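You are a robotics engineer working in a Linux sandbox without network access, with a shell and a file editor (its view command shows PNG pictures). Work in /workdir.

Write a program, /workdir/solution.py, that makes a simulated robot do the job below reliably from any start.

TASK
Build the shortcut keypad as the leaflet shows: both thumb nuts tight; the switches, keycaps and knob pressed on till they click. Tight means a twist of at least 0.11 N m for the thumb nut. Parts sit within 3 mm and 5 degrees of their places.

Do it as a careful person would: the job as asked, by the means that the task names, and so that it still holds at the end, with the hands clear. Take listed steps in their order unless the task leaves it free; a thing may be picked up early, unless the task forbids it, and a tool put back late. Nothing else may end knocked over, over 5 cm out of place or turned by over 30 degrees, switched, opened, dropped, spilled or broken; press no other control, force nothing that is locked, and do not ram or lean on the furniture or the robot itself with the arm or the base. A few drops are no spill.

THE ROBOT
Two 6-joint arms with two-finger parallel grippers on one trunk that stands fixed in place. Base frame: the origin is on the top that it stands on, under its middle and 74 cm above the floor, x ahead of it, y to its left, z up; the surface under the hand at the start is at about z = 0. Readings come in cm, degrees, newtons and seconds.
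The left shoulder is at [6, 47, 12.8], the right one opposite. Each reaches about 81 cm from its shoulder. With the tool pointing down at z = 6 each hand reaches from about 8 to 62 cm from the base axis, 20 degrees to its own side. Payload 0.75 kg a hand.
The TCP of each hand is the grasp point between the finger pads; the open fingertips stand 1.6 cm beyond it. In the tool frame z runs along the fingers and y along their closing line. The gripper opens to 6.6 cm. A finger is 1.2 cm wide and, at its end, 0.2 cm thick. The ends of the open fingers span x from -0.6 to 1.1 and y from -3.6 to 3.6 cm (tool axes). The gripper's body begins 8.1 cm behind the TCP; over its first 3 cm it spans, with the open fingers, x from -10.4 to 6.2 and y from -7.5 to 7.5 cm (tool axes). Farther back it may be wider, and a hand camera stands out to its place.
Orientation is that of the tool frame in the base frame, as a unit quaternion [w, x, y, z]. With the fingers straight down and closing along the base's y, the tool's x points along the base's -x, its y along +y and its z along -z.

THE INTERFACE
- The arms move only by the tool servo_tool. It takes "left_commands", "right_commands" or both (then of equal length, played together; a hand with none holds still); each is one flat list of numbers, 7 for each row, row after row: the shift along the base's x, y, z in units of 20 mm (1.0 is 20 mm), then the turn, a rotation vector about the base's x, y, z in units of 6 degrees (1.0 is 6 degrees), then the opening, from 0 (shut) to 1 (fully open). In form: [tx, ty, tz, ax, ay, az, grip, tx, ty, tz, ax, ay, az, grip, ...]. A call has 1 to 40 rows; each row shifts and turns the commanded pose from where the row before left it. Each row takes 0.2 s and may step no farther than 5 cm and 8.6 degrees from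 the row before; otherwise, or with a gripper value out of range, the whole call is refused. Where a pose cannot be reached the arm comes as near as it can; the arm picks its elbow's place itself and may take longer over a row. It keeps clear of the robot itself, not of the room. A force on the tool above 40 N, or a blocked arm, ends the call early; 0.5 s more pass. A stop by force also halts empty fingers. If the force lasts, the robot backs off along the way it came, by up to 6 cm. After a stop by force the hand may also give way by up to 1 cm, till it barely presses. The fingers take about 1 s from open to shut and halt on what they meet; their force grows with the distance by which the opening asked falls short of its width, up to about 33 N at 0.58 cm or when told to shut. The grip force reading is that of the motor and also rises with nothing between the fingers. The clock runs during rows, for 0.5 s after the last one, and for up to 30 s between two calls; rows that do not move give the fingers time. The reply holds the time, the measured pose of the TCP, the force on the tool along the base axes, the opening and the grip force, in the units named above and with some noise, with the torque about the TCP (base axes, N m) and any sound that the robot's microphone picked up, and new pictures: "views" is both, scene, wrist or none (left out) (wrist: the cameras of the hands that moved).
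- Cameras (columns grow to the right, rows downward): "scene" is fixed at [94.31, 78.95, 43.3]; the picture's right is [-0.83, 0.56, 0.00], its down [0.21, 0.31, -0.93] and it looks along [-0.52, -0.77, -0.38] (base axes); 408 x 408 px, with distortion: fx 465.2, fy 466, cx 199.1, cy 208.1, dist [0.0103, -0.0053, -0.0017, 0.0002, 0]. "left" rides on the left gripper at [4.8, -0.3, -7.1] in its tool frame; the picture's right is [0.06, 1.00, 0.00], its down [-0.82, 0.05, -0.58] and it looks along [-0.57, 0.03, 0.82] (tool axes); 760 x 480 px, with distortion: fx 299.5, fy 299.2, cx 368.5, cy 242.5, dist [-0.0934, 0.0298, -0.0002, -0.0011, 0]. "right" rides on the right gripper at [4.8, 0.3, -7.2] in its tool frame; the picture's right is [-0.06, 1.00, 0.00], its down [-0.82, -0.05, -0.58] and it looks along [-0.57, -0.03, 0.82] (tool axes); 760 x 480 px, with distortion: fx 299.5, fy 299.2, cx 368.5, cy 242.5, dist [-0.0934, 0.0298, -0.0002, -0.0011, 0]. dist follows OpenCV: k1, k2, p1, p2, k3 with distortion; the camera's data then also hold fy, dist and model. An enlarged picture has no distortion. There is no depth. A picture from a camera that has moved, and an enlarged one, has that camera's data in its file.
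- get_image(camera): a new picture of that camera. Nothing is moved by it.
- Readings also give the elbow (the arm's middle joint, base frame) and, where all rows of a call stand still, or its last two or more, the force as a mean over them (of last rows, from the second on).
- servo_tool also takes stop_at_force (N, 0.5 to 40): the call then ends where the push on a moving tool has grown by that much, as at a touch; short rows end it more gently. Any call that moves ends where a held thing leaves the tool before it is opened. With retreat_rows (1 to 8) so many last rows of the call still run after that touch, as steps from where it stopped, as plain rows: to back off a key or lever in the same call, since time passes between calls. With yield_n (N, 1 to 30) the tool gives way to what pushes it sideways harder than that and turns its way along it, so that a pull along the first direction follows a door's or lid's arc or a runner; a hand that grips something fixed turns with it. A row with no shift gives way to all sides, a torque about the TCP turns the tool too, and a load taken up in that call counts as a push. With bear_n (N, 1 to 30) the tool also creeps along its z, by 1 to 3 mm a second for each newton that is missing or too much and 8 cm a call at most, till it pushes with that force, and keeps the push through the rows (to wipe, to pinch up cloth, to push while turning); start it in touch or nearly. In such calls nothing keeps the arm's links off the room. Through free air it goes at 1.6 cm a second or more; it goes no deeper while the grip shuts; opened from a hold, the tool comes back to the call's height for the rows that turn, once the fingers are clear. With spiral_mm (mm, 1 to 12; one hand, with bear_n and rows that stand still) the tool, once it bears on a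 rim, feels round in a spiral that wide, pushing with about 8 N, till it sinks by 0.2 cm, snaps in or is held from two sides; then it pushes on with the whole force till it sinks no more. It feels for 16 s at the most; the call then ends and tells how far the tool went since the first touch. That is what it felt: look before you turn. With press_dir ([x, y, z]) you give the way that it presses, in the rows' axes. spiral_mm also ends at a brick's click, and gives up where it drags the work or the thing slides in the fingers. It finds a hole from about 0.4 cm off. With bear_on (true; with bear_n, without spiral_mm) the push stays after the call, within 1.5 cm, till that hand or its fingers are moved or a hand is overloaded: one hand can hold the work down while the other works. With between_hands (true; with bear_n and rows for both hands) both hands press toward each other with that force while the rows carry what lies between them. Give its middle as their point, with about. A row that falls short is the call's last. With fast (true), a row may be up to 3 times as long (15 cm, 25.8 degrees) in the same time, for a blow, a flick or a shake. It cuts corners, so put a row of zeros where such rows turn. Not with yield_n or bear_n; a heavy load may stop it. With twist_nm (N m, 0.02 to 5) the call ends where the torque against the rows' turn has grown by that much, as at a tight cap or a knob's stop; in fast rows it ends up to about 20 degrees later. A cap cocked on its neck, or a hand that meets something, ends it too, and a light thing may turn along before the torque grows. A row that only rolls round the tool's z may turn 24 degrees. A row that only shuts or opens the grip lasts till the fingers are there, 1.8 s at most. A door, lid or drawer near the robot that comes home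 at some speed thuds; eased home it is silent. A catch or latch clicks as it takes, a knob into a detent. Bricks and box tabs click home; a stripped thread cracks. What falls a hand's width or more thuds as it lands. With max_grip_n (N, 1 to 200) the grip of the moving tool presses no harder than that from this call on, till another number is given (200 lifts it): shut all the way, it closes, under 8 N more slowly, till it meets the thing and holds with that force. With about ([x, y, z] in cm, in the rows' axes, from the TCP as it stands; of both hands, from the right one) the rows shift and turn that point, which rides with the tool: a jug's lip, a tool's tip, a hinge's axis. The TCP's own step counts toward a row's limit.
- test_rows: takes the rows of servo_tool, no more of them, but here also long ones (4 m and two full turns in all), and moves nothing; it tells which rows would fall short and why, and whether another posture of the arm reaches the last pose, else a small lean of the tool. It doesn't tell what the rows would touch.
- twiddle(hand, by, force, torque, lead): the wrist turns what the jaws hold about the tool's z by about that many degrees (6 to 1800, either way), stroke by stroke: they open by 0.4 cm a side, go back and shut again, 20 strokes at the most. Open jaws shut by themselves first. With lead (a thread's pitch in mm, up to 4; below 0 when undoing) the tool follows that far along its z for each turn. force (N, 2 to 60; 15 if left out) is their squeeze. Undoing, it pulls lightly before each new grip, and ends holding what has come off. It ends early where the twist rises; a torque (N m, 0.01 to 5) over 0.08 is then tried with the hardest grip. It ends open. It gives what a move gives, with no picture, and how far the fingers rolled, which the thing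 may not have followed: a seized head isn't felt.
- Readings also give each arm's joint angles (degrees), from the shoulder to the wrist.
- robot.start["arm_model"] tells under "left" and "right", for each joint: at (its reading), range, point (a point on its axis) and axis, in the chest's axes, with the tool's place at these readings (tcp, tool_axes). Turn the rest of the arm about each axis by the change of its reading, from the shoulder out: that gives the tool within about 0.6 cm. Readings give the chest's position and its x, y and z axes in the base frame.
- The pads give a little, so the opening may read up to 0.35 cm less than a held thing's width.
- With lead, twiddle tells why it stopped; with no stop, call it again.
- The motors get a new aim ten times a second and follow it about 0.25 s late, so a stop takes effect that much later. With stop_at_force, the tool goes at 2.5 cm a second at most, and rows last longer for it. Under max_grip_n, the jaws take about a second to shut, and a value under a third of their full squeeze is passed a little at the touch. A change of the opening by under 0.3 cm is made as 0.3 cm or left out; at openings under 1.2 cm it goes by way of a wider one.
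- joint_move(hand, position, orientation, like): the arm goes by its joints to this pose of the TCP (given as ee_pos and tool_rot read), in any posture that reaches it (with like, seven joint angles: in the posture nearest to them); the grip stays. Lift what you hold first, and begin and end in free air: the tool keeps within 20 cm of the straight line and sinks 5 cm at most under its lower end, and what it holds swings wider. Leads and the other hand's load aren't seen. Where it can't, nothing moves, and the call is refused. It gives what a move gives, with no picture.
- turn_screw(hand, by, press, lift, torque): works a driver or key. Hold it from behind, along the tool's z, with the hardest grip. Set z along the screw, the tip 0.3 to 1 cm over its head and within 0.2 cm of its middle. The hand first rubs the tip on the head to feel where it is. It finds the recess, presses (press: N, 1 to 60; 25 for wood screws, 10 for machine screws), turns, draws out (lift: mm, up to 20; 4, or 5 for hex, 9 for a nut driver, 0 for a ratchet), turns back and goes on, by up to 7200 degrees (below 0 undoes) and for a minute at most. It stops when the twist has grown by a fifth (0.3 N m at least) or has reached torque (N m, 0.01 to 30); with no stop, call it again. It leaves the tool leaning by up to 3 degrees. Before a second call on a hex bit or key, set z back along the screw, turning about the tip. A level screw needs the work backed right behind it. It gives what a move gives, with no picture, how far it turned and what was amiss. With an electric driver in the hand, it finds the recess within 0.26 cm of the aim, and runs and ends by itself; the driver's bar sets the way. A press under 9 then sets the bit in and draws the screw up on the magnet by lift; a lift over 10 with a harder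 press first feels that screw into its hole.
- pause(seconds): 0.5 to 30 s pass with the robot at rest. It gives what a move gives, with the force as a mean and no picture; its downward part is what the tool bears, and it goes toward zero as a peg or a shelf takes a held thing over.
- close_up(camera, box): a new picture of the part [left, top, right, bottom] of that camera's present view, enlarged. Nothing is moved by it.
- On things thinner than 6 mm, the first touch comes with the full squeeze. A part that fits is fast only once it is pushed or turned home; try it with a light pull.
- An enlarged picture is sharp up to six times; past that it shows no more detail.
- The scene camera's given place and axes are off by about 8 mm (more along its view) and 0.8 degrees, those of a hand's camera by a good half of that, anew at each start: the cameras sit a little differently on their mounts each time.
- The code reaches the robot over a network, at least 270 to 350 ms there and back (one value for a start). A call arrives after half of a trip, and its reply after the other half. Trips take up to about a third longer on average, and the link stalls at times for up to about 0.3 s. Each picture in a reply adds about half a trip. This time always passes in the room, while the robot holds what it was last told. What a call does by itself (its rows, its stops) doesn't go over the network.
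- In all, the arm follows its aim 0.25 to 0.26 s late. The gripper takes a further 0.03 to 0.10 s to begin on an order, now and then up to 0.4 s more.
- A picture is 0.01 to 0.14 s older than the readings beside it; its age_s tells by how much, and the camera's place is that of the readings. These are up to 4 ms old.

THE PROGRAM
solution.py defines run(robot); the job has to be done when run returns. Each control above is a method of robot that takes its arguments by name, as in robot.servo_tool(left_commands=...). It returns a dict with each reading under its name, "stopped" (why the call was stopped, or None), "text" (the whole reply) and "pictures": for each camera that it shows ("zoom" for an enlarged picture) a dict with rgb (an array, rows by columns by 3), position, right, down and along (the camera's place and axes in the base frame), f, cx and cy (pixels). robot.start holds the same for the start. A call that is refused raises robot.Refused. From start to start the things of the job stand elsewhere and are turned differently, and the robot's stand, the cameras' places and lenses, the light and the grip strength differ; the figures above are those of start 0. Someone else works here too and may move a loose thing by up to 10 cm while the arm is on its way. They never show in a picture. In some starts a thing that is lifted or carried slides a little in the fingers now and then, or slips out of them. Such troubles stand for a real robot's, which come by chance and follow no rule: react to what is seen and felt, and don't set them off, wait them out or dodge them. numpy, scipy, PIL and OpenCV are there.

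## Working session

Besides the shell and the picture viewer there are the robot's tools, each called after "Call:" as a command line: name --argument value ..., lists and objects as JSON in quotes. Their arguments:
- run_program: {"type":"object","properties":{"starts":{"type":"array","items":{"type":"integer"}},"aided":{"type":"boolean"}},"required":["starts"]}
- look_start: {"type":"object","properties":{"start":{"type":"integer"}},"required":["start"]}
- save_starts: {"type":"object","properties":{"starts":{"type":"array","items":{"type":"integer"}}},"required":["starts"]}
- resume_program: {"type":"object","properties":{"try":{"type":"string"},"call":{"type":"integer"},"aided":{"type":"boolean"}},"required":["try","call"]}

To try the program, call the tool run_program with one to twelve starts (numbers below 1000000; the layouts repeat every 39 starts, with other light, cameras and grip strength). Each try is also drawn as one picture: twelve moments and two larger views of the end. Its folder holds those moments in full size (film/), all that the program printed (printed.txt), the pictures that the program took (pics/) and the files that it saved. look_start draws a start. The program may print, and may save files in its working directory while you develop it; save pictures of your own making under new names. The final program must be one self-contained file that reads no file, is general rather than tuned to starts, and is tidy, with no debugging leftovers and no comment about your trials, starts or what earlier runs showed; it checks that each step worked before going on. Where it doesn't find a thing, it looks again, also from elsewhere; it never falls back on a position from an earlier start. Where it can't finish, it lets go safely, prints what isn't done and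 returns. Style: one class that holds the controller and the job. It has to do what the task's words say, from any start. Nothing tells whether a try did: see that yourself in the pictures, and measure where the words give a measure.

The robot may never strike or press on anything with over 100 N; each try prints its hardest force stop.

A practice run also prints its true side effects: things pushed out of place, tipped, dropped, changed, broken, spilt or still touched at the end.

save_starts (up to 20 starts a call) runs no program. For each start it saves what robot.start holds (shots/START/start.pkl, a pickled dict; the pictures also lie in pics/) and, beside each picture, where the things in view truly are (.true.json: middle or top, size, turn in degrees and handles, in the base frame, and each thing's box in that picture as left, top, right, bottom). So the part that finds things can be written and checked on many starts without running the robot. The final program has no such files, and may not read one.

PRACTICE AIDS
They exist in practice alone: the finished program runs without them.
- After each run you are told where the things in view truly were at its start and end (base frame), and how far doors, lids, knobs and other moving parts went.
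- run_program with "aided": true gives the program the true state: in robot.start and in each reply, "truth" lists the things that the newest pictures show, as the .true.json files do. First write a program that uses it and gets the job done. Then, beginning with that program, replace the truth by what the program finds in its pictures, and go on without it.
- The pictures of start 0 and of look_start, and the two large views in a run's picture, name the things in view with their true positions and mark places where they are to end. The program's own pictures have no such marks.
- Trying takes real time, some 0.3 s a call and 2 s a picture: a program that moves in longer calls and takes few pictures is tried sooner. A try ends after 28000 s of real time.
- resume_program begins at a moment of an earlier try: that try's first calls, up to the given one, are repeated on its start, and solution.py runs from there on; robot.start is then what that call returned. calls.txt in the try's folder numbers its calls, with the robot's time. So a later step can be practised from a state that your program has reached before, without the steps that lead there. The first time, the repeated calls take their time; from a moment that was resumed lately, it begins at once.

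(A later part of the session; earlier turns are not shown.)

```bash
cd /workdir; sed -n 1,480p src/f_job.py
```

```text
    # ------------------------------------------------------------ finding things

    def body(self):
        """The case with the long part that lies uppermost in it, covered here and there by the small parts."""
        layers = [(SHAPES[name] if name in ('board', 'plate') else hiding(SHAPES[name]), flat(x, y, PARTS[name].seat))
                  for name, x, y in self.mounted]
        return alone('case') + layers[:3][-1:] + layers[3:]

    def placed(self, group):
        return [(shape, self.case @ at) for shape, at in group]

    def fittings(self):
        """The small parts that are mounted, as they stand in the room."""
        return self.placed(self.body()[2:])

    def lookouts(self, arm, target, yaw):
        """Up to four poses from which a hand's camera sees all round a point, the first looking toward about yaw."""
        poses = []
        for aside in (0, -35, 35, -70, 70, -110, 110, -145, 145, 180):
            options = [pinching(carry(flat(*target[:2], 0, yaw + aside), (-back, 0, LOOKOUT_HEIGHT)), yaw + aside, tilt)
                       for back, tilt in ((3, 20), (8, 20), (8, 0), (13, 0), (19, 0), (25, 0))]
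            poses += [option for option in options if self.spare(arm, option) > 1.5][:1]
        return poses[:4]

    def best_match(self, view, group, spots, spread):
        """Of some scanned spots, the place where the picture confirms most of a large thing, or None."""
        def best(guesses):
            fits = [self.locate(view, group, guess, spread, restarts=8) for guess in guesses]
            return max(fits, key=lambda found: found.share ** 2 * found.count, default=None)

        found = best(spots[:5])
        if found and found.share < 0.9:
            found = best([found.place @ flat(x) for x in (-2.4, 0, 2.4)])
        sure = found and found.count > 60 and found.share > (0.6 if found.count > 180 else 0.72) and max(found.doubt[:2]) < 0.5
        return levelled(found.place, 0) if sure else None

    def spot_large(self, view, group, near, radius):
        """Scans a picture for a large thing on the bench and levels the hand by it. Gives its place, or None."""
        spots = scan(view, group, near[:3, 3], radius, np.arange(-60, 61, 6) + yaw_of(near), 1.0)
        spots = [spot for spot in spots if off_leaflet(self.leaflet, spot[:3, 3]) > 0 or self.left.tray is None]
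        place = self.best_match(view, group, spots, (1.5, 1.5, 0.7, 3, 3, 6))
        if place is not None:
            found = self.level(view, group, place, 1.5)
            return levelled(found.place, 0) if found.levelled else None
        return None

    def find_large(self, arm, title, group, near, yaw):
        self.make_way_for(arm)
        arm.grip = 1.0
        for lookout in self.lookouts(arm, near[:3, 3], yaw):
            self.travel(arm, lookout, LOOKOUT_HEIGHT)
            place = self.spot_large(self.look(arm), group, near, 22)
            if place is not None:
                return place
        raise LookupError(f'the {title} is nowhere to be seen')

    def find_case(self):
        arm = min(self.arms.values(), key=lambda arm: norm(arm.shoulder - self.case[:3, 3]))
        self.case = self.find_large(arm, 'case', self.body(), self.case, -70 * arm.side)
        self.case_lost = False

    def find_leaflet(self):
        for x, y in ((36, 17), (36, 27), (33, 20)):
            self.travel(self.left, pinching((x, y, LOOKOUT_HEIGHT + 2), 0, 28), LOOKOUT_HEIGHT)
            view = self.look(self.left)
            self.level(view, alone('tray'), self.left.tray)
            spots = scan(view, alone('leaflet'), (x - 6, y, 0), 16, np.arange(60, 121, 5), 1.0)
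            place = self.best_match(view, alone('leaflet'), spots, (1, 1, 0.1, 0.7, 0.7, 3))
            if place is not None:
                return place
        raise LookupError('the leaflet is nowhere to be seen')

    def square_up(self, arm):
        """Corrects a hand's heading by how far its tray seems to shift when the hand moves."""
        start = self.tool(arm)
        self.move(arm, pose(flat(yaw=self.heading(arm, start))[:3, 0] * -14) @ start)
        found = self.level(self.look(arm), alone('tray'), arm.tray, 1.0)
        way, slip = (self.tool(arm) - start)[:3, 3], (found.place - arm.tray)[:3, 3]
        angle = np.cross(way, slip)[2] / (way @ way)
        if found.levelled and abs(angle) < 0.15 and abs(way @ slip) < 0.06 * (way @ way):
            arm.twist[2] += angle
            arm.tray = levelled(self.tool(arm) @ inv(arm.eye) @ found.pose, 0)

    def survey(self):
        """Finds the trays, the leaflet and the case: roughly with the fixed camera, then well with the hands."""
        scene = view_of(self.reply['pictures']['scene'])

        def roughly(name, y):
            spots = scan(scene, alone(name), (48, y, 0), 24, np.arange(42, 139, 6), 1.0)
            return spots[0] if spots else flat(48, y, 0, 90)

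        self.case = roughly('case', 0)
        for arm in (self.right, self.left):
            arm.tray = self.find_large(arm, 'tray', alone('tray'), roughly('tray', 28 * arm.side), 90 * arm.side)
            self.square_up(arm)
        self.leaflet = self.find_leaflet()
        self.find_case()

    def is_on_case(self, point):
        return (np.abs(carry(inv(self.case), point)[:2]) < (10.2, 2.7)).all()

    def rest_height(self, name, point):
        """How high a loose part's underside lies at a point: on a tray, on the case or on the bench."""
        if self.is_on_case(point):
            return PLATE_TOP if len(self.mounted) >= 3 else PARTS[name].seat
        return PARTS[name].rest if any(off_tray(arm.tray, point) < 0 for arm in self.arms.values()) else 0.0

    def spot_part(self, view, name, near, radius):
        """Scans a picture for a loose part. Of several alike, gives the one that is easiest to reach."""
        part, places = PARTS[name], []
        long, reference = part.period > 90, yaw_of(view.arm.tray)
        yaws = reference + (np.arange(-60, 61, 5) if long else (-30, 0, 30) if part.period else np.zeros(1))
        hidden = self.placed(self.body()) if near[2] < 1.5 and not long else self.fittings()
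        for spot in scan(view, alone(name), near, radius, yaws, 0.6 if long else 0.35):
            spread = (0.6, 0.6, 0.3, 1, 1, 3 if long else 15 if part.period else 0.01)
            found = self.locate(view, alone(name), spot, spread, hidden)
            if is_part(view, name, found) and off_leaflet(self.leaflet, found.place[:3, 3]) > 1:
                height = self.rest_height(name, found.place[:3, 3])
                eye, seen = view.pose[:3, 3], found.place[:3, 3]
                yaw = reference + wrap(yaw_of(found.place) - reference, part.period or 1e-9)
                place = flat(*(eye + (seen - eye) * (height - eye[2]) / (seen - eye)[2]), yaw)
                alike = name in ('switch', 'nut')
                places.append((norm(place[:3, 3] - view.arm.shoulder) if alike else -found.share * found.count, place))
        return min(places, key=lambda option: option[0])[1] if places else None

    def find_part(self, arm, name):
        """Looks for a loose part where the last one was lost, if one was, and on and about the hand's tray."""
        self.make_way_for(arm)
        if self.stray_seen:
            self.stray_seen = False
            return self.stray
        arm.grip, searches = 1.0, []
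        if self.stray is not None:
            searches = [(self.stray[:3, 3], lookout) for lookout in self.lookouts(arm, self.stray[:3, 3], 90 * arm.side)[:3]]
        searches += [(None, lookout) for lookout in self.lookouts(arm, arm.tray[:3, 3], 90 * arm.side)]
        self.stray = None
        for stray, lookout in searches:
            self.travel(arm, lookout, LOOKOUT_HEIGHT - 4)
            view = self.look(arm)
            if stray is None:
                found = self.level(view, alone('tray'), arm.tray, 1.5)
                place = levelled(found.place, 0) if found.levelled else self.spot_large(view, alone('tray'), arm.tray, 14)
                arm.tray = arm.tray if place is None else place
            middles = [(*arm.tray[:2, 3], PARTS[name].rest)] if stray is None else [
                (*stray[:2], height) for height in (self.rest_height(name, self.case[:3, 3]), 0.2)]
            for middle in middles:
                place = self.spot_part(view, name, np.array(middle), 22 if stray is None else 15)
                if place is not None:
                    return place
        raise LookupError(f'no loose {PARTS[name].title} is to be seen')

    def inspect(self, arm, name, place, slack, view=None):
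        """Measures a part near its expected place, with an enlarged picture if it is small."""
        part, view = PARTS[name], view or self.look(arm)
        swing = 0.01 if not part.period else 3 if part.period > 90 else 6
        found = self.locate(view, alone(name), place, (slack, slack, 0.3, 1, 1, swing), self.fittings())
        if part.top and found.share > 0.5:
            view = self.look(arm, found.place[:3, 3], 7.5)
            found = self.locate(view, alone(name), found.place, (0.1, 0.1, 0.3, 0.7, 0.7, swing / 2), self.fittings())
        if found.share < 0.5:
            raise LookupError(f'the {part.title} is not where it was expected')
        return found.place

    def refit_load(self, view, slack):
        """Finds the held part between the fingers, where it may have slid or swung."""
        arm, load = view.arm, view.arm.load
        part = PARTS[load.name]
        spread = np.array([slack, 0.05, slack, 1, 12 * slack, 1 if part.period else 0.01])
        guess = arm.eye @ load.at
        search = 2 * slack * view.lens[0, 0] / norm(guess[:3, 3])
        found = fit(view, alone(load.name), guess, spread, view.blockers, search, (12, 8, 5, 3, 2.5, 2))
        if found.share > 0.45:
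            load.at = inv(arm.eye) @ found.pose
        return found.share > 0.45

    def check_load(self, view, slack):
        if not (self.refit_load(view, slack) or self.refit_load(view, 0.7)):
            raise RuntimeError(f'the {PARTS[view.arm.load.name].title} sits askew in the fingers')

    def sight(self, arm, slack, extra=()):
        """Measures the case, and the held part above it, in one picture."""
        view = self.look(arm)
        if arm.load:
            self.check_load(view, 0.15)
            view.blockers.append((SHAPES[arm.load.name], arm.eye @ arm.load.at))
        for allowed in (slack, 2.0):
            found = self.level(view, self.body() + list(extra), self.case, allowed)
            if found.share > 0.55 and found.count > 25:
                self.case = levelled(found.place, 0)
                return view
        self.case_lost = True
        raise LookupError('the case is not where it was expected')

    # ------------------------------------------------------------ bringing the case within reach

    def best_tilt(self, arm, places, points, yaw, tilts):
        """The most that an arm has to spare at all of some points on the case, with any one of some tilts."""
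        return np.max([np.min([self.spare(arm, places @ pinching(point, yaw, tilt)) for point in points], 0).clip(None, 3.5)
                       - 0.03 * (tilt - tilts[0]) for tilt in tilts], 0)

    def spare_round(self, arm, places, stud, yaws):
        """What an upright hand has to spare over a stud while it faces each of these ways."""
        spots = np.broadcast_to(np.eye(4), places.shape).copy()
        spots[..., :3, 3] = (places @ flat(*stud, 2.8))[..., :3, 3]
        return np.array([self.spare(arm, spots @ pinching((0, 0, 0), yaw, 0, ROLL_AXIS)) for yaw in yaws])

    def nut_options(self, places, stud):
        """(spare, the hand that turns the nut, x): with an x, the left hand passes the nut on by way of the plate there."""
        def placing(arm, point, tilt):
            return self.spare(arm, places @ pinching((*point, PLATE_TOP + 2), 0, tilt)) + 0.5

        strokes = {name: minimum_filter1d(self.spare_round(arm, places, stud, range(0, 360, 30)), 6, axis=0, mode='wrap').max(0)
                   for name, arm in self.arms.items()}
        direct = placing(self.left, stud, SMALL_TILTS[-1])
        options = [(np.minimum(strokes[name], direct).clip(None, 3.5) - 0.1 * (arm is self.right), arm, None)
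                   for name, arm in self.arms.items()]
        for x in (3.0, 0.6, -1.8, -4.2):
            passed = [placing(self.left, (x, 0), SMALL_TILTS[-1]), placing(self.right, (x, 0), 0), placing(self.right, stud, 0)]
            options.append((np.min([strokes['right'], *passed], 0).clip(None, 3.5) - 0.5, self.right, x))
        return options

    def comfort(self, places, stage):
        """What the arms have to spare for a stage of the work, with the case at these places."""
        if stage == LAYING:
            return self.best_tilt(self.right, places, ((0, 0, 1), (0, -4, 5), (0, 4, 5)), 180, LONG_TILTS)
        if stage < KEYING:
            return np.max([option[0] for option in self.nut_options(places, STUDS[stage - 1])], 0)
        points = ((KEYS['red'], 0, 2.5), (KEYS['red'] - 1, 0, CARRY_HEIGHT), (DIAL, 0, 3))
        return np.minimum(self.best_tilt(self.left, places, points, 0, SMALL_TILTS[:2]),
                          self.best_tilt(self.left, places, points, 0, SMALL_TILTS[2:]))

    def gaps(self, places):
        """How far the case stays from the leaflet and the end of the work area, and from the trays."""
        rim = spread_out(places, CASE_RIM)
        bounds = np.minimum(off_leaflet(self.leaflet, rim), self.left.tray[1, 3] + 11 - rim[..., 1])
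        return bounds.min(-1), np.min([off_tray(arm.tray, rim).min(-1) for arm in self.arms.values()], 0)

    def case_grips(self, stage):
        """(arm, x, grasp) for the ways to hold the case. Once it is screwed together the left hand may lift it by its middle."""
        holds = [(arm, x, tilt) for arm in self.arms.values() for x, tilt in ((2.5, 18), (4.5, 18), (6.5, 20), (8, 25))]
        holds += [(self.left, 0, 20)] * (stage == KEYING)
        return [(arm, x, pinching((arm.side * x, 0, PARTS['case'].pinch), 90 - 90 * arm.side, tilt)) for arm, x, tilt in holds]

    def route(self, stage):
        """The places that lead the case to where it suits a stage best, and at which of them it has to be aloft."""
        places = bench_grid(self.leaflet)
        bounds, trays = self.gaps(places)
        apart = norm(places[..., :2, 3] - self.case[:2, 3], axis=-1) + 10 * norm(places[..., :2, 0] - self.case[:2, 0], axis=-1)
        start = np.unravel_index(apart.argmin(), apart.shape)
        aloft, reach = trays < min(0.7, trays[start]), np.full(apart.shape, -np.inf)
        for arm, x, grasp in self.case_grips(stage):
            free = (bounds >= min(0.7, bounds[start])) & (~aloft | (x == 0))
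            reach[free] = np.maximum(reach[free], self.spare(arm, places[free] @ grasp))
        skew, gap = np.abs(BENCH_TURNS).clip(None, 45), np.minimum(bounds, trays)
        cramp = (np.clip(2.5 - np.array([bounds, trays, reach]), 0, 2.5) ** 2).sum(0) - 0.3 * trays.clip(None, 0)
        costs = travel_costs(np.where(reach > -0.5, 1 + skew / 15 + cramp, np.inf), start)
        cells = np.argwhere(np.isfinite(costs) & (gap > 1) | (costs == 0))
        price = (costs + 40 * np.maximum(2 - gap, 0) ** 2 + skew)[tuple(cells.T)]
        for later in range(stage, KEYING + 1):
            lack = np.maximum(3 - self.comfort(places[tuple(cells.T)], later), 0)
            price += 100 * lack ** 2 if later == stage else np.minimum(12 * lack ** 2, 40)
            order = np.argsort(price)[:2000]
            cells, price = cells[order], price[order]
        way = way_to(costs, cells[0])
        return places[way], aloft[way]

    def bring_case(self, stage):
        """Moves the case till the arms can do this stage of the work on it with ease."""
        enough = 0.5 if stage == self.stage else 2.2
        for _ in range(5):
            now = self.comfort(self.case, stage)
            if now > enough:
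                break
            way, aloft = self.route(stage)
            leg = self.choose_leg(way, aloft, stage)
            if leg is None or self.comfort(way[-1], stage) < now + 0.7:
                break
            self.shift_case(*leg)
        if self.comfort(self.case, stage) < -0.5:
            raise RuntimeError('there is no room to work on the case')
        self.stage = stage

    def choose_leg(self, way, aloft, stage):
        """The hold that takes the case farthest along a way: (arm, grasp, the places it gets through, how high)."""
        options = []
        for arm, x, grasp in self.case_grips(stage):
            spare = self.spare(arm, way @ grasp)
            count = np.argmin([*((spare > min(spare[0] - 0.5, -0.5)) & (~aloft | (x == 0))), False])
            count = np.flatnonzero(~aloft[:count]).max(initial=0) + 1
            if count > 1 and spare[0] > -0.5:
                merit = count + 60 * min(spare[0] - 1.2, 0) + min(spare[:count].min(), 2) - 0.2 * x
                options.append((merit, arm, grasp, way[:count], 3.5 if aloft[:count].any() else 0.3))
        return max(options, key=lambda option: option[0])[1:] if options else None

    def shift_case(self, arm, grasp, way, height):
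        """Slides or carries the case along a way."""
        self.make_way_for(arm)
        arm.grip, expected = 1.0, self.case
        for above in (8, 4):
            self.travel(arm, raised(self.case, above) @ grasp, 8)
            self.sight(arm, 1.0)
        if norm(between(expected, self.case)[:3]) > 2.5:
            return
        self.settle(arm, raised(self.case, 2.2) @ grasp, 0.2, height=0.4)
        self.settle(arm, self.case @ grasp, 0.2, 3, height=0.25)
        self.clasp(arm, 'case', self.case)
        self.settle(arm, raised(self.case, height) @ inv(arm.load.at), 0.4, 3, height=0.5)
        for last in way[::-1][:-1:6][::-1]:
            self.move(arm, raised(last, height) @ inv(arm.load.at), pace=1.5)
            self.case = levelled(self.tool(arm) @ arm.load.at, 0)
        self.settle(arm, raised(last, 0.2) @ inv(arm.load.at), 0.3, 2, height=0.5)
        self.move(arm, raised(last, -0.1) @ inv(arm.load.at), pace=1, touching=True)
        self.case = levelled(self.tool(arm) @ arm.load.at, 0)
        self.release(arm, 6)
        self.sight(arm, 1.0)

    # ------------------------------------------------------------ taking and leaving parts

    def choose_grasp(self, arm, name, place, seats):
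        """The tool's pose in a part's frame that suits both where the part lies and where it goes."""
        part, options = PARTS[name], []
        ways = [(180, tilt) for tilt in LONG_TILTS] if part.period > 90 else [(0, tilt) for tilt in SMALL_TILTS] + [(180, 0)]
        for yaw, tilt in ways:
            dip = 0 if part.period > 90 else 0.4 * np.sin(np.radians(tilt))
            tips = max(part.pinch + dip, 0.2 - place[2, 3])
            grasp = pinching(UP * tips, yaw, tilt)
            spare = min(self.spare(arm, frame @ grasp) for frame in (place, raised(place, 5), *seats))
            outward = arm.side * (carry(place @ grasp, (-10.4, 0, -8.1))[1] - arm.tray[1, 3]) - 13
            options.append((min(spare, 3) - 0.03 * tilt - 0.1 * (yaw > 0) - 0.1 * max(outward, 0), grasp))
        return max(options, key=lambda option: option[0])[1]

    def clasp(self, arm, name, place):
        self.set_opening(arm, 0)
        arm.load = Record(name=name, at=inv(self.tool(arm)) @ place, source=place)
        if not self.is_holding(arm):
            raise RuntimeError(f'the fingers missed the {PARTS[name].title}')

    def release(self, arm, rise):
        """Opens the fingers a little wider than what they hold and lifts them clear."""
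        load, arm.load = arm.load, None
        self.set_opening(arm, PARTS[load.name].width + 1.2)
        self.move(arm, raised(self.tool(arm), rise))

    def pick(self, arm, name, place, grasp):
        """Closes in on a part, measuring it on the way down, takes it and lifts it."""
        part, rest = PARTS[name], place[2, 3]
        arm.grip = min((part.width + 1.3) / FULL_OPENING, 1)
        for height, slack in ((5, 0.8), (2, 0.4)):
            self.travel(arm, raised(place, height) @ grasp, CARRY_HEIGHT)
            view = self.look(arm)
            if name in ('board', 'plate'):
                self.level(view, alone(name), place, slack)
            elif self.is_on_case(place[:3, 3]):
                self.level(view, self.body(), self.case, 1.0, [(SHAPES[name], place)])
            elif height > 2:
                self.level(view, alone('tray'), arm.tray, 1.0)
            seen = self.inspect(arm, name, place, slack, view)
            place = levelled(seen, seen[2, 3] if part.top else rest)
        if part.period > 90:
            self.settle(arm, raised(place, 1.4) @ grasp, 0.15, 3, height=0.3)
        self.settle(arm, place @ grasp, 0.12, 5, height=0.1)
        self.clasp(arm, name, place)
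        arm.load.at[1, 3] = 0
        self.move(arm, raised(place, 4.5) @ grasp)
        self.check_load(self.look(arm, (self.tool(arm) @ arm.load.at)[:3, 3], 7.5) if part.top else self.look(arm), 0.2)

    def set_down(self, arm, place):
        """Stands the held part on a level spot and lets go of it."""
        self.travel(arm, raised(place, 0.7) @ inv(arm.load.at), CARRY_HEIGHT + 0.5)
        self.settle(arm, raised(place, 0.5) @ inv(arm.load.at), 0.15, 3, height=0.2)
        self.move(arm, raised(place, -0.15) @ inv(arm.load.at), pace=1, touching=True)
        self.release(arm, 4)

    def recover(self):
        """After a setback: lays a part that is still held back where it came from, and lifts the hands clear."""
        for arm in self.arms.values():
            try:
                if arm.load and arm.load.name != 'case':
                    if self.is_holding(arm):
                        self.stray = arm.load.source
                        self.set_down(arm, arm.load.source)
                    else:
                        self.stray = self.tool(arm) @ arm.load.at
            except SETBACKS as setback:
                print(f'Then {setback}.')
            try:
                if arm.load:
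                    self.release(arm, 2)
                if not arm.parked:
                    self.move(arm, raised(self.tool(arm), max(10 - self.tool(arm)[2, 3], 0)))
            except SETBACKS as setback:
                print(f'Then {setback}.')

    # ------------------------------------------------------------ mounting parts

    def over(self, arm, seat, height, offset=(0, 0)):
        """The tool pose that holds its part above a seat on the case."""
        return self.case @ flat(*offset, height) @ seat @ inv(arm.load.at)

    def bring_over(self, arm, seat):
        """Carries a small part to just above its seat, measuring both on the way down."""
        self.travel(arm, self.over(arm, seat, CARRY_HEIGHT), CARRY_HEIGHT)
        self.sight(arm, 1.0)
        self.move(arm, self.over(arm, seat, PARTS[arm.load.name].hover + 0.7))
        self.sight(arm, 0.3)

    def sinks(self, arm, goal, limit):
        """Lowers the held part, and tells whether it got below a height."""
        self.move(arm, goal, pace=1, touching=True)
        return (self.tool(arm) @ arm.load.at)[2, 3] < limit

    def lower_on(self, arm, seat, span=1.0):
        """Lowers the held part till it has found its stud, hole or stem, feeling round about while it is blocked."""
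        part = PARTS[arm.load.name]
        depths = [(part.probe, part.blocked)] + [(part.seat - 0.05, part.seat + 0.45)] * (part.period > 90)
        for offset in PROBES:
            self.settle(arm, self.over(arm, seat, part.hover, offset), 0.05 + 0.002 * span, 10, span, 0.12)
            if all(self.sinks(arm, self.over(arm, seat, aim, offset), limit) for aim, limit in depths):
                return offset
            self.move(arm, self.over(arm, seat, part.hover + 0.6, offset))
            if part.period > 90:
                self.check_load(self.look(arm), 0.4)
            else:
                self.sight(arm, 0.3)
        raise RuntimeError(f'the {part.title} does not go onto its seat')

    def is_seated(self, arm, name, seat, height):
        """Tells from a picture whether a part sits so high on its seat; if not, notes where it is."""
        part, view = PARTS[name], self.look(arm)
        place = self.case @ raised(seat, height)
        case = self.level(view, alone('case') if part.period > 90 else self.body(), self.case, 0.5, [(SHAPES[name], place)])
        if case.share > 0.55 and case.count > 25:
            self.case = levelled(case.place, 0)
            place = self.case @ raised(seat, height)
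        if part.top:
            view = self.look(arm, place[:3, 3], 7.5)
        hidden = self.placed(self.body()) if name == 'weight' else self.fittings()
        found = self.locate(view, alone(name), place, (0.3, 0.3, 0.4, 3, 3, 3 if part.period else 0.01), hidden)
        miss = between(place, found.place)
        seated = (found.share > 0.45 and norm(miss[:3]) < 0.3 and np.degrees(norm(miss[3:])) < 5
                  and (name != 'weight' or miss[2] < 0.1))
        self.stray_seen = not seated and found.share > 0.8
        self.stray = None if seated else levelled(found.place, found.place[2, 3]) if self.stray_seen else place
        return seated

    def lay_in(self, name):
        """Lays the weight in its pocket, or the board or the plate over the studs, which they hide from above."""
        arm, part, seat = self.right, PARTS[name], np.eye(4)
        place = self.find_part(arm, name)
        self.pick(arm, name, place, self.choose_grasp(arm, name, place, [self.case @ flat(0, y, 5.5) for y in (-4, 4)]))
        sightings = []
        for side, height in ((0, 6), (0, 2.3)) if name == 'weight' else ((-4, 5.5), (-4, 3.5), (4, 3.5)):
            self.travel(arm, self.over(arm, seat, height, (0, side)), 5)
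            self.sight(arm, 1.0)
            sightings.append(self.case)
        if name == 'weight':
            self.settle(arm, self.over(arm, seat, part.hover), 0.045, 20, 5.5, 0.18)
        else:
            self.case = stepped(sightings[1], between(*sightings[1:]) / 2)
            self.travel(arm, self.over(arm, seat, part.hover + 1), 5)
            self.check_load(self.look(arm), 0.15)
            self.lower_on(arm, seat, 8.6)
        self.release(arm, 5)
        if not self.is_seated(arm, name, seat, part.seat):
            raise RuntimeError(f'the {part.title} is not in its place')

    def press_on(self, name, x):
        """Sets a switch, a keycap or the knob on its seat and presses till it clicks."""
        arm, part, seat = self.left, PARTS[name], flat(x)
        place = self.find_part(arm, name)
        grasp = self.choose_grasp(arm, name, place, [self.case @ flat(x, 0, z) for z in (part.seat, CARRY_HEIGHT)])
        self.pick(arm, name, place, grasp)
        self.bring_over(arm, seat)
        self.clicked = False
        offset = self.lower_on(arm, seat)
        self.push(arm, self.over(arm, seat, part.seat, offset), (0, 0.3, 0.6))
        self.release(arm, 2.5)
        for _ in range(2):
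            if not self.clicked:
                self.press_with_tips(arm, part, x, grasp)
```

```bash
cd /workdir; sed -n 480,640p src/f_job.py; cat src/x_log.py; cat dev/mk.sh dev/sum.sh dev/tr.sh
```

```text
                self.press_with_tips(arm, part, x, grasp)
        self.move(arm, raised(self.tool(arm), 1.5))
        if not (self.is_seated(arm, name, seat, part.seat) or self.clicked):
            raise RuntimeError(f'the {part.title} is not in its place')
        self.stray, self.stray_seen = None, False
        return self.clicked

    def push(self, arm, level, depths):
        """Aims ever deeper below a pose, which presses ever harder, till there is a click or the push is firm."""
        for depth in depths:
            if self.clicked or self.reply[arm.name + '_contact_force'][2] > 31:
                break
            self.move(arm, raised(level, -depth), pace=1, touching=True)

    def press_with_tips(self, arm, part, x, grasp):
        self.set_opening(arm, 0)
        tilt = lean_of(grasp)
        top = pinching((x, 0, part.seat + part.top), yaw_of(grasp @ pose(rotation=DOWN)), tilt, PAD_MIDDLE - 0.35 * (tilt > 5))
        self.move(arm, raised(self.case @ top, 1.5))
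        self.sight(arm, 0.3)
        self.settle(arm, raised(self.case @ top, 0.8), 0.08, 8, height=0.2)
        self.push(arm, self.case @ top, np.arange(0.3, 1.9, 0.25))
        self.move(arm, raised(self.case @ top, 2.5))

    def start_nut(self, stud, x):
        """Sets a nut on a stud, where its thread catches. With an x, the left hand passes it to the right one there."""
        arm, seat = self.left, flat(*stud)
        place = self.find_part(arm, 'nut')
        spot = seat if x is None else flat(x)
        self.pick(arm, 'nut', place, self.choose_grasp(arm, 'nut', place, [self.case @ raised(spot, z) for z in (3, CARRY_HEIGHT)]))
        if x is not None:
            self.travel(arm, self.over(arm, spot, CARRY_HEIGHT - 1), CARRY_HEIGHT)
            self.sight(arm, 1.0)
            self.set_down(arm, self.case @ raised(spot, PLATE_TOP))
            self.stray = self.case @ raised(spot, PLATE_TOP)
            arm, grasp = self.right, pinching(UP * 0.5, 0)
            self.make_way_for(arm)
            self.travel(arm, self.case @ raised(spot, PLATE_TOP + 5) @ grasp, CARRY_HEIGHT + 2)
            self.sight(arm, 1.0, [(SHAPES['nut'], raised(spot, PLATE_TOP))])
            self.pick(arm, 'nut', self.case @ raised(spot, PLATE_TOP), grasp)
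            self.stray = None
        self.bring_over(arm, seat)
        self.lower_on(arm, seat)
        self.release(arm, 4)
        if not self.is_seated(arm, 'nut', seat, THREAD_START):
            raise RuntimeError('the thumb nut has not caught on its stud')

    def stroke_for(self, arm, stud):
        """The way that a hand faces at the start of its longest free stroke on a stud, and that stroke's angle."""
        yaws = self.heading(arm, self.case @ flat(*stud)) + np.arange(150, -151, -10)
        spare = self.spare_round(arm, self.case, stud, yaws)
        runs, _ = label(spare > min(2, minimum_filter1d(spare, 13, mode='constant', cval=-99).max()) - 0.01)
        longest = yaws[runs == np.bincount(runs)[1:].argmax() + 1]
        return longest[0], longest[0] - longest[-1]

    def nut_on(self, stud):
        """A started nut in the case's frame, as far down as its turns have brought it."""
        return SHAPES['nut'], flat(*stud, max(THREAD_START - NUT_PITCH * self.started[stud] / 360, PLATE_TOP))

    def regrip_nut(self, arm, stud):
        """Opens, rolls back, takes the nut anew and bears on it, so that the case stays put. Gives the stroke's angle."""
        arm.load = None
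        self.set_opening(arm, 3.6)
        yaw, stroke = self.stroke_for(arm, stud)
        heading = self.heading(arm, self.tool(arm))
        back = wrap(yaw - heading) - wrap(yaw_of(self.tool(arm) @ pose(rotation=DOWN)) - heading)
        if abs(back) > 5:
            self.roll(arm, -back, 24)
        self.sight(arm, 0.4, [self.nut_on(stud)])
        self.settle(arm, pinching(carry(self.case, (*stud, 2.9)), yaw, 0, ROLL_AXIS), 0.12, 5, height=0.12)
        self.clasp(arm, 'nut', self.case @ flat(*stud, PLATE_TOP))
        arm.load = None
        self.move(arm, raised(self.tool(arm), -0.2), touching=True)
        return stroke

    def twist(self, arm):
        """The torque with which the nut resists the wrist, in N m."""
        return -np.dot(self.reply[arm.name + '_moment'], self.read(arm)[:3, 2])

    def screw_on(self, stud):
        """Starts a nut on a stud, runs it down stroke by stroke and makes it tight."""
        _, arm, x = max(self.nut_options(self.case, stud), key=lambda option: option[0])
        if stud not in self.started:
            self.start_nut(stud, x)
            self.started[stud] = 0.0
        self.make_way_for(arm)
        arm.grip = 3.6 / FULL_OPENING
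        self.travel(arm, pinching(carry(self.case, (*stud, 6.5)), self.stroke_for(arm, stud)[0], 0, ROLL_AXIS), CARRY_HEIGHT + 1)
        self.sight(arm, 1.0, [self.nut_on(stud)])
        while self.started[stud] < 4000:
            stroke = self.regrip_nut(arm, stud)
            if self.started[stud] + stroke < FREE_RUN:
                self.started[stud] += self.roll(arm, stroke, 24, NUT_PITCH, twist_nm=0.1)
                if self.reply['stopped']:
                    self.started[stud] = FREE_RUN
            elif self.snug_up(arm, stud, stroke):
                self.set_opening(arm, 4)
                self.move(arm, raised(self.tool(arm), 4))
                if not self.is_seated(arm, 'nut', flat(*stud), PLATE_TOP):
                    raise RuntimeError('the thumb nut is not down on the plate')
                return
        raise RuntimeError('the thumb nut does not get tight')

    def snug_up(self, arm, stud, stroke):
        """Turns a nut in short steps, and in shorter ones once it resists. Tells whether the twist got high enough."""
        twists = [0.0, 0.0]
        while stroke > 0 and np.mean(twists[-2:]) < SNUG_TWIST and sum(twist > SEAT_TWIST for twist in twists) < 8:
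            step = 4 if twists[-1] > SEAT_TWIST else 15
            self.started[stud] += self.roll(arm, step, step, NUT_PITCH) if twists[-1] < SNUG_TWIST + 0.04 else 0
            twists.append(self.twist(arm))
            stroke -= step
        return np.mean(twists[-2:]) > SNUG_TWIST - 0.04

    # ------------------------------------------------------------ the job

    def mount(self, name, x, y):
        """One step of the leaflet, begun anew after a setback."""
        for _ in range(6):
            try:
                if self.case_lost:
                    self.find_case()
                if name == 'nut':
                    self.bring_case(1 + STUDS.index((x, y)))
                    self.screw_on((x, y))
                elif PARTS[name].top:
                    self.bring_case(KEYING)
                    if not self.press_on(name, x):
                        print(f'The {PARTS[name].title} is pressed home firmly, but no click was heard.')
                else:
                    self.bring_case(LAYING)
                    self.lay_in(name)
                self.mounted.append((name, x, y))
                return
            except SETBACKS as setback:
                print(f'Setback with the {PARTS[name].title}: {setback}.')
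                self.recover()
        raise RuntimeError(f'the {PARTS[name].title} could not be mounted')

    def build(self):
        try:
            if self.case is None:
                self.survey()
            for step in STEPS[len(self.mounted):]:
                self.mount(*step)
            print('The keypad is built.')
        except (*SETBACKS, self.robot.Refused) as failure:
            self.recover()
            missing = ', '.join(PARTS[name].title for name, _, _ in STEPS[len(self.mounted):])
            print(f'Stopped, as {failure}. Not mounted: {missing}.')
        for arm in self.arms.values():
            self.park(arm)


def run(robot):
    KeypadBuilder(robot).build()

# ================= tracing wrapper
TRUE = dict(case='keypad case', weight='brass weight', board='keypad board', plate='switch plate', nut='thumb nut', switch='key switch',
            knob='volume knob', leaflet='leaflet', tray='tray', **{c: c + ' keycap' for c in KEYS})
def name_of(shape):
    return next((n for n, s in SHAPES.items() if s is shape), 'jaws')
def fmt(a): return '[' + ' '.join('%.2f' % x for x in np.ravel(a)) + ']'
DEPTH = [0]; KNOWN = {}; FITS = []; CUR = {}
def flush_view():
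    if CUR.get('view') is not None:
        v, n = CUR['view'], CUR['n']
        cv2.imwrite(f'v{n:04d}.jpg', draw(v, *FITS), [1, 85])
        d = {k: x for k, x in vars(v).items() if k not in ('rgb', 'hsv', 'maps', 'arm')}
        d.update(arm=CUR['arm'], pic=n, fits=[(f.name, f.pose, f.guess) for f in FITS])
        pickle.dump(d, open(f'v{n:04d}.pkl', 'wb'))
    FITS.clear(); CUR.clear()
TRACE = open('trace.txt', 'w'); say = print
def print(*a, **k):
    say(*a, file=TRACE, flush=True)
    if not str(a[0]).startswith(('==', '   !')): say(*a)
def out(b, *a): say('%4d %6.1f' % (len(LOG), b.reply['t']), ' ' * DEPTH[0], *a, file=TRACE, flush=True)
def brief(x):
    if isinstance(x, Record): return getattr(x, 'name', 'view')
    if isinstance(x, np.ndarray): return fmt(xyzt(x)) if x.shape == (4, 4) else fmt(x) if x.size < 7 else str(x.shape)
    if isinstance(x, (list, tuple)): return '(' + ','.join(brief(y) for y in x) + ')' if len(x) < 4 and not any(isinstance(y, (list, tuple)) for y in x) else '..'
    return '%.2f' % x if isinstance(x, float) else str(x)
def traced(name, result=False):
    f = getattr(KeypadBuilder, name)
    def g(b, *a, **k):
        if not result: out(b, name, *map(brief, a))
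        DEPTH[0] += 1
        try: r = f(b, *a, **k)
        finally: DEPTH[0] -= 1
        if result: out(b, name, *map(brief, a), '->', brief(r))
        return r
    setattr(KeypadBuilder, name, g)
for _n in 'survey square_up find_part pick bring_case shift_case lay_in press_on screw_on start_nut set_down recover lower_on press_with_tips snug_up release'.split(): traced(_n)
for _n in 'find_large find_leaflet spot_part choose_grasp is_seated stroke_for'.split(): traced(_n, True)
def truth_near(b, name, place):
    if not b.robot.truth: return ''
    KNOWN.update(things(b.robot.truth))
    c = [t for n, ts in KNOWN.items() if n.endswith(TRUE.get(name, '?')) for t in ts]
    if not c: return ''
    p = carry(place, (-21, 9.65, 0)) if name == 'leaflet' else place[:3, 3]
    t = min(c, key=lambda t: norm(np.subtract(t['centre'][:2], p[:2])))
    return f"true {t['centre']} {t['yaw']} {t['tilt']} d {fmt(p[:2] - t['centre'][:2])}"
def hook():
    K = KeypadBuilder; look, locate, level, move, settle, roll, refit, mount, clasp = K.look, K.locate, K.level, K.move, K.settle, K.roll, K.refit_load, K.mount, K.clasp
    fit0 = fit
    def fit1(view, group, guess, *a, **k):
        f = fit0(view, group, guess, *a, **k); f.name = '+'.join(name_of(s) for s, _ in group[:3]); f.guess = guess
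        if view is CUR.get('view') and not (len(a) == 5 and a[3] == (8, 5, 3, 2.5, 2)): FITS.append(f)
        return f
    globals()['fit'] = fit1
    def look1(b, arm, *a, **k):
        flush_view(); v = look(b, arm, *a, **k); CUR.update(view=v, n=len(LOG), arm=copy.deepcopy(arm)); return v
    def locate1(b, view, group, guess, *a, **k):
        f = locate(view, group, guess, *a, **k)
        if FITS and view is CUR.get('view'): FITS[-1] = f
        if f.share < .3 and f.name != 'case' and len(FITS) > 2: return f
        out(b, '. fit', f.name, fmt(xyzt(f.place)), 'from', fmt(xyzt(guess)[[0, 1, 2, 5]]), 'share %.2f n %d' % (f.share, f.count), truth_near(b, name_of(group[0][0]), f.place)); return f
    def level1(b, view, *a, **k):
        f = level(b, view, *a, **k)
        if f.levelled: out(b, '.   level', fmt(xyzt(f.place)), 'twist', fmt(np.degrees(view.arm.twist)), 'lift %.2f' % view.arm.lift)
        return f
    def refit1(b, view, slack):
        r = refit(b, view, slack); f = FITS[-1]; l = view.arm.load
        out(b, '. held', l.name, r, 'share %.2f n %d' % (f.share, f.count), 'moved', fmt(six(inv(f.guess) @ f.pose)), 'at', fmt(xyzt(b.tool(view.arm) @ l.at)), truth_near(b, l.name, b.tool(view.arm) @ l.at)); return r
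    ERR = []
    def move1(b, arm, *goals, **k):
        move(b, arm, *goals, **k); e = dsix(goals[-1], b.tool(arm))
        if ERR: ERR.append(e)
        else: out(b, '> mv', arm.name[0], fmt(xyzt(goals[-1])), 'err', fmt(e), 'F', b.reply[arm.name + '_contact_force'], 'sp %.1f' % b.spare(arm, goals[-1]),
                  *(['load z %.2f' % (b.tool(arm) @ arm.load.at)[2, 3]] if arm.load else []))
    def settle1(b, arm, goal, *a, **k):
        ERR[:] = [dsix(goal, b.tool(arm))]
        try: ok = settle(b, arm, goal, *a, **k)
        finally: es = ERR[:]; ERR.clear()
        out(b, '> st', arm.name[0], fmt(xyzt(goal)), ok, ' '.join('(%.1f %.1f %.1f %.1f)' % tuple(e[[0, 1, 2, 5]] * [10, 10, 10, 1]) for e in es[1:]), 'F', b.reply[arm.name + '_contact_force'], 'sp %.1f' % b.spare(arm, goal)); return ok
    def roll1(b, arm, angle, *a, **k):
        r = roll(b, arm, angle, *a, **k)
        out(b, '> roll', '%.0f %.1f' % (angle, r), fmt(xyzt(b.tool(arm))), 'twist %.3f' % b.twist(arm), 'F', b.reply[arm.name + '_contact_force'], 'op', b.opening(arm), b.started); return r
    def clasp1(b, arm, name, place):
        try: clasp(b, arm, name, place)
        finally: out(b, 'clasp', name, b.opening(arm), 'F', b.reply[arm.name + '_contact_force'])
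    def mount1(b, *step):
        if len(b.mounted) >= STOP_AFTER: raise SystemExit
        save_state(b, 'before %s %d' % (step[0], len(b.mounted))); mount(b, *step)
    K.look, K.locate, K.level, K.move, K.settle, K.roll, K.refit_load, K.mount, K.clasp = look1, locate1, level1, move1, settle1, roll1, refit1, mount1, clasp1
hook()
TRAYS = {}
STOP_AFTER = 99; RESUME = None
def experiment(robot):
    if robot.truth: KNOWN.update(things(robot.truth))
    b = load_state(robot, RESUME) if RESUME else KeypadBuilder(robot)
    try: b.build()
    except SystemExit: pass
    finally: flush_view()
    save_state(b, 'end'); print('mounted', len(b.mounted), 'cpu %.0f' % time.process_time())
#!/bin/bash
# usage: mk.sh ['python lines']  -> solution.py with dev hooks ;  mk.sh final -> clean file
cd /workdir/src
if [ "$1" = final ]; then cat [a-f]_*.py > ../solution.py; else (cat [a-f]_*.py dev_hooks.py x_log.py; printf '%s\n' "$@") > ../solution.py; fi
python3 -m py_compile ../solution.py && wc -l ../solution.py
#!/bin/bash
# sum.sh run : step times, probes, setbacks
cd /workdir/runs; for r in $1*; do awk -v r=$r 'BEGIN{printf "%s: ", r} /^== state/{ if (t!="") printf "%s %ds%s%s; ", nm, $NF-t, (p>1? " p" p:""), (sh?" shift" sh:""); t=$NF; nm=$5; p=0; sh=0} /lower_on/{lo=1} /release/{lo=0} lo&&/> st/{p++} /shift_case/{sh++} /^Setback/{printf "[S@%d] ", n} {if ($1+0==$1) n=$1} END{print ""}' $r/trace.txt; done
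#!/bin/bash
# tr.sh run from to [grep -v pattern]
awk -v a=$2 -v b=$3 '{ if ($1+0==$1) n=$1; if (n>=a && n<=b) print }' /workdir/runs/$1/trace.txt | sed 's/from \[[^]]*\] //; s/-0\.00/0/g; s/ 0\.00/ 0/g; s/\.00\b//g; s/\b0\./\./g; s/  */ /g' | grep -v "${4:-zzz}" | cut -c1-${W:-200}
```

```bash
cd /workdir; cat src/a_geometry.py src/b_shapes.py
```

```text
"""Builds the shortcut keypad with two arms, finding every part by fitting its shape to the hand cameras' pictures.

Lengths are in cm. A pose is a 4 x 4 matrix. A part's frame lies in the middle of its underside, with z up and,
for the long parts, x toward the knob's end.
"""
from itertools import product
from types import SimpleNamespace as Record

import cv2
import numpy as np
from numpy.linalg import inv, norm
from scipy.ndimage import label, minimum_filter, minimum_filter1d
from scipy.spatial import ConvexHull
from scipy.spatial.transform import Rotation

UP = np.array([0, 0, 1.0])
DOWN = np.diag([-1.0, 1, -1])
FINGERTIP, PAD_MIDDLE, ROLL_AXIS = 1.6, 0.33, 0.08


# ---------------------------------------------------------------- poses

def turn(vector):
    """The rotation matrix of a rotation vector."""
    return cv2.Rodrigues(np.asarray(vector, float))[0]


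def turn_of(rotation):
    return Rotation.from_matrix(rotation).as_rotvec()


def pose(position=(0, 0, 0), rotation=None):
    matrix = np.eye(4)
    matrix[:3, 3] = position
    if rotation is not None:
        matrix[:3, :3] = rotation
    return matrix


def flat(x=0.0, y=0.0, z=0.0, yaw=0.0):
    return pose((x, y, z), turn(UP * np.radians(yaw)))


def yaw_of(frame):
    return np.degrees(np.arctan2(frame[1, 0] - frame[0, 1], frame[0, 0] + frame[1, 1]))


def lean_of(frame):
    return np.degrees(np.arccos(np.clip(abs(frame[2, 2]), 0, 1)))


def raised(frame, height):
    return pose(UP * height) @ frame


def carry(frame, points):
    return np.asarray(points, float) @ frame[:3, :3].T + frame[:3, 3]


def between(first, second):
    """Shift and turn from one pose to another, in the first one's axes."""
    change = inv(first) @ second
    return np.r_[change[:3, 3], turn_of(change[:3, :3])]


def stepped(frame, change):
    return frame @ pose(change[:3], turn(change[3:]))


def wrap(angle, period=360):
    return (angle + period / 2) % period - period / 2


def righting(axis):
    """The smallest rotation vector that stands an axis upright."""
    across = np.cross(axis, UP)
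    return across * np.arctan2(norm(across), axis[2]) / (norm(across) + 1e-12)


def facing(yaw, tilt=0.0):
    """A tool pointing down whose camera looks toward yaw; a positive tilt swings the wrist that way too."""
    return turn(UP * np.radians(yaw)) @ turn((0, np.radians(tilt), 0)) @ DOWN


def pinching(point, yaw, tilt=0.0, across=PAD_MIDDLE):
    """The tool pose that has the fingertips at a point: their middle, or another spot across their width."""
    return pose(point, facing(yaw, tilt)) @ flat(-across, 0, -FINGERTIP)


def levelled(frame, z):
    return flat(*frame[:2, 3], z, yaw_of(frame))


# ---------------------------------------------------------------- the arm

UPPER_ARM, FOREARM, HAND_LENGTH = np.array([5.955, 0, 30]), 30.0, 19.97
FULL_OPENING = 6.6
ROLL_LIMIT = 166


def chain(shoulder, joints):
    """The tool's pose and the Jacobian at these joint angles."""
    links = (UP * 0, UPPER_ARM, UP * FOREARM, UP * 0, UP * 0, UP * HAND_LENGTH)
    rotation, point, points, axes = np.eye(3), shoulder, [], []
    for axis, angle, link in zip(np.eye(3)[[2, 1, 1, 2, 1, 2]], joints, links):
        points.append(point)
        axes.append(rotation @ axis)
        rotation = rotation @ turn(axis * angle)
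        point = point + rotation @ link
    return pose(point, rotation), np.vstack([np.cross(axes, point - np.array(points)).T, np.transpose(axes)])


def arm_angles(wrist):
    """Waist, shoulder and elbow angles for wrist positions measured from the shoulder."""
    upper, crook = norm(UPPER_ARM), np.arctan2(UPPER_ARM[0], UPPER_ARM[2])
    x, y, z = np.moveaxis(wrist, -1, 0)
    bend = np.arccos(np.clip((x * x + y * y + z * z - upper ** 2 - FOREARM ** 2) / (2 * upper * FOREARM), -1, 0.995))
    rise = np.arctan2(np.hypot(x, y), z) - np.arctan2(FOREARM * np.sin(bend), upper + FOREARM * np.cos(bend))
    return np.arctan2(y, x), rise - crook, bend + crook


def joints_for(shoulder, tool):
    waist, rise, bend = arm_angles(tool[:3, 3] - HAND_LENGTH * tool[:3, 2] - shoulder)
    rest = (turn(UP * waist) @ turn((0, rise + bend, 0))).T @ tool[:3, :3]
    return np.array([waist, rise, bend, np.arctan2(rest[1, 2], rest[0, 2]), np.arccos(rest[2, 2]),
                     np.arctan2(rest[2, 1], -rest[2, 0])])


# ---------------------------------------------------------------- shapes: lists of convex solids and flat marks

def oblong(length, width, z, x=0.0, y=0.0):
    return np.array([(x + a * length / 2, y + b * width / 2, z) for a, b in ((1, 1), (-1, 1), (-1, -1), (1, -1))])


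def circle(diameter, z, x=0.0, y=0.0, sides=24):
    angle = (np.arange(sides) + 0.5) * 2 * np.pi / sides
    return np.c_[x + diameter / 2 * np.cos(angle), y + diameter / 2 * np.sin(angle), np.full(sides, float(z))]


def rounded(length, width, radius, z):
    corner = circle(2 * radius, z, sides=16)
    return corner + np.sign(corner) * (length / 2 - radius, width / 2 - radius, 0)


def solid(paint, *rings, creases=False, hollow=False, silent=False):
    """The hull of some rings. Each edge holds its ends, its two faces' normals and a point on its inner side."""
    points = np.vstack(rings)
    hull = ConvexHull(points)
    normals = hull.equations[:, :3]
    edges = [(*points[np.delete(corners, k)], normals[i], normals[j], points.mean(0))
             for i, (corners, neighbours) in enumerate(zip(hull.simplices, hull.neighbors))
             for k, j in enumerate(neighbours) if i < j and normals[i] @ normals[j] < 0.9999]
    return Record(paint=paint, planes=np.unique(hull.equations.round(5), axis=0), points=points, creases=creases,
                  hollow=hollow, edges=np.array(edges)[:0 if silent else None])


def block(paint, xs, ys, zs, **options):
    return solid(paint, [(x, y, z) for x in xs for y in ys for z in zs], **options)


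def mark(paint, ring, hole=False, creases=False):
    middle = ring.mean(0)
    edges = [(a, b, UP, UP * creases, a + b - middle if hole else middle) for a, b in zip(ring, np.roll(ring, -1, 0))]
    return Record(paint=paint, planes=None, points=ring, creases=creases, edges=np.array(edges))


STUDS = ((8.6, 0.5), (-8.6, 0.5))
KEYS = dict(red=-5.4, yellow=-3.0, green=-0.6, blue=1.8)
DIAL = 5.08
STUD_TOP, PLATE_TOP, TRAY_FLOOR = 3.2, 2.3, 0.45


def case_shape():
    pieces = [block('purple', (-10.18, 10.18), (-2.685, 2.685), (0.2, 0.45))]
    for x, y in STUDS:
        end = np.sign(x)
        pieces += [block('purple', (end * 9.81, end * 10.18), (-2.685, 2.685), (0.2, 1.8), creases=True),
                   block('purple', (end * 5.56, end * 5.87), (-1.15, 1.15), (0.45, 1), creases=True),
                   solid('purple', circle(1.4, 0.45, x, y, 12), circle(1.4, 1.6, x, y, 12)),
                   solid('grey', *(circle(d, z, x, y, 12) for d, z in ((0.62, 1.6), (0.62, 2.98), (0.38, STUD_TOP))))]
        for side in (-1, 1):
            pieces += [block('purple', (end * 1.61, end * 9.81), (side * 2.315, side * 2.685), (0.2, 1.8), creases=True),
                       block('purple', (end * 3.61, end * 5.56), (side * 0.84, side * 1.15), (0.45, 1), creases=True)]
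    return pieces


def board_shape():
    return [block('green', (-9.58, 9.58), (-2.13, 2.13), (0, 0.16)),
            *(mark('green', circle(0.69, 0.16, x, y, 12), hole=True) for x, y in STUDS),
            *(mark('green', circle(0.3, 0.16, x, 0, 8), hole=True) for x in KEYS.values()),
            solid('grey', oblong(1.2, 1.2, 0.16, DIAL), oblong(1.2, 1.2, 0.9, DIAL), silent=True),
            solid('grey', circle(0.6, 0.9, DIAL, 0, 12), circle(0.6, 1.78, DIAL, 0, 12), silent=True)]


def plate_shape():
    return [block('white', (-10.2, 10.2), (-2.695, 2.695), (0, 0.5), silent=True), mark('white', oblong(20.4, 5.39, 0.5)),
            *(mark('white', oblong(1.425, 1.425, 0.5, x), hole=True) for x in (*KEYS.values(), DIAL)),
            *(mark('white', circle(0.68, 0.5, x, y, 12), hole=True) for x, y in STUDS)]


def finger_shape(side):
    """One finger about its inner face: the blade that shows as an outline, and the knuckle that only hides things."""
    blade = np.vstack([oblong(1.0, 0.175, 1.6, 0.333, 0.08), oblong(4.96, 2.61, -5.4, -0.29, 2.025)])
    knuckle = [(x, y, z) for x in (-3, 2.3) for y, z in ((1.3, -1.2), (4, -2), (5, -7), (1.3, -7))]
    return [solid('dark', blade * (1, side, 1)), solid('dark', np.multiply(knuckle, (1, side, 1)), silent=True)]


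FINGERS = {side: finger_shape(side) for side in (-1, 1)}
SHAPES = dict(
    case=case_shape(), board=board_shape(), plate=plate_shape(),
    weight=[solid('brass', oblong(11, 1.6, 0), oblong(11, 1.6, 0.94), oblong(10.88, 1.48, 1.0))],
    tray=[solid('grey', rounded(23.4, 21.4, 1.27, 0), rounded(24, 22, 1.27, 1.16), hollow=True)],
    leaflet=[solid('grey', oblong(42, 19.3, 0, -21, 9.65), oblong(42, 0.2, 26.5, -21, 13.6))],
    nut=[solid('dark', circle(2.44, 0), circle(2.44, 1.27))],
    knob=[solid('orange', circle(2.38, 0), circle(2.38, 1.59), circle(2.06, 1.7))],
    switch=[solid('dark', oblong(1.35, 1.35, 0), oblong(1.35, 1.35, 0.5)),
            solid('dark', oblong(1.558, 1.558, 0.5), oblong(1.558, 1.558, 0.834), oblong(1.243, 1.243, 1.105), creases=True),
            mark('red', oblong(0.72, 0.72, 1.13)), block('red', (-0.2, 0.2), (-0.2, 0.2), (1.1, 1.5), silent=True)],
    **{colour: [solid(colour, oblong(1.766, 1.766, 0), oblong(1.766, 1.766, 0.79), oblong(1.446, 1.446, 1.172), creases=True)]
       for colour in KEYS})


def hiding(shape):
    """A shape that covers what lies behind it but has no outline of its own to be fitted."""
    return [Record(**{**vars(piece), 'edges': piece.edges[:0]}) for piece in shape]


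def jaws(tool, opening):
    return [(shape, tool @ flat(0, side * opening / 2)) for side, shape in FINGERS.items()]
```

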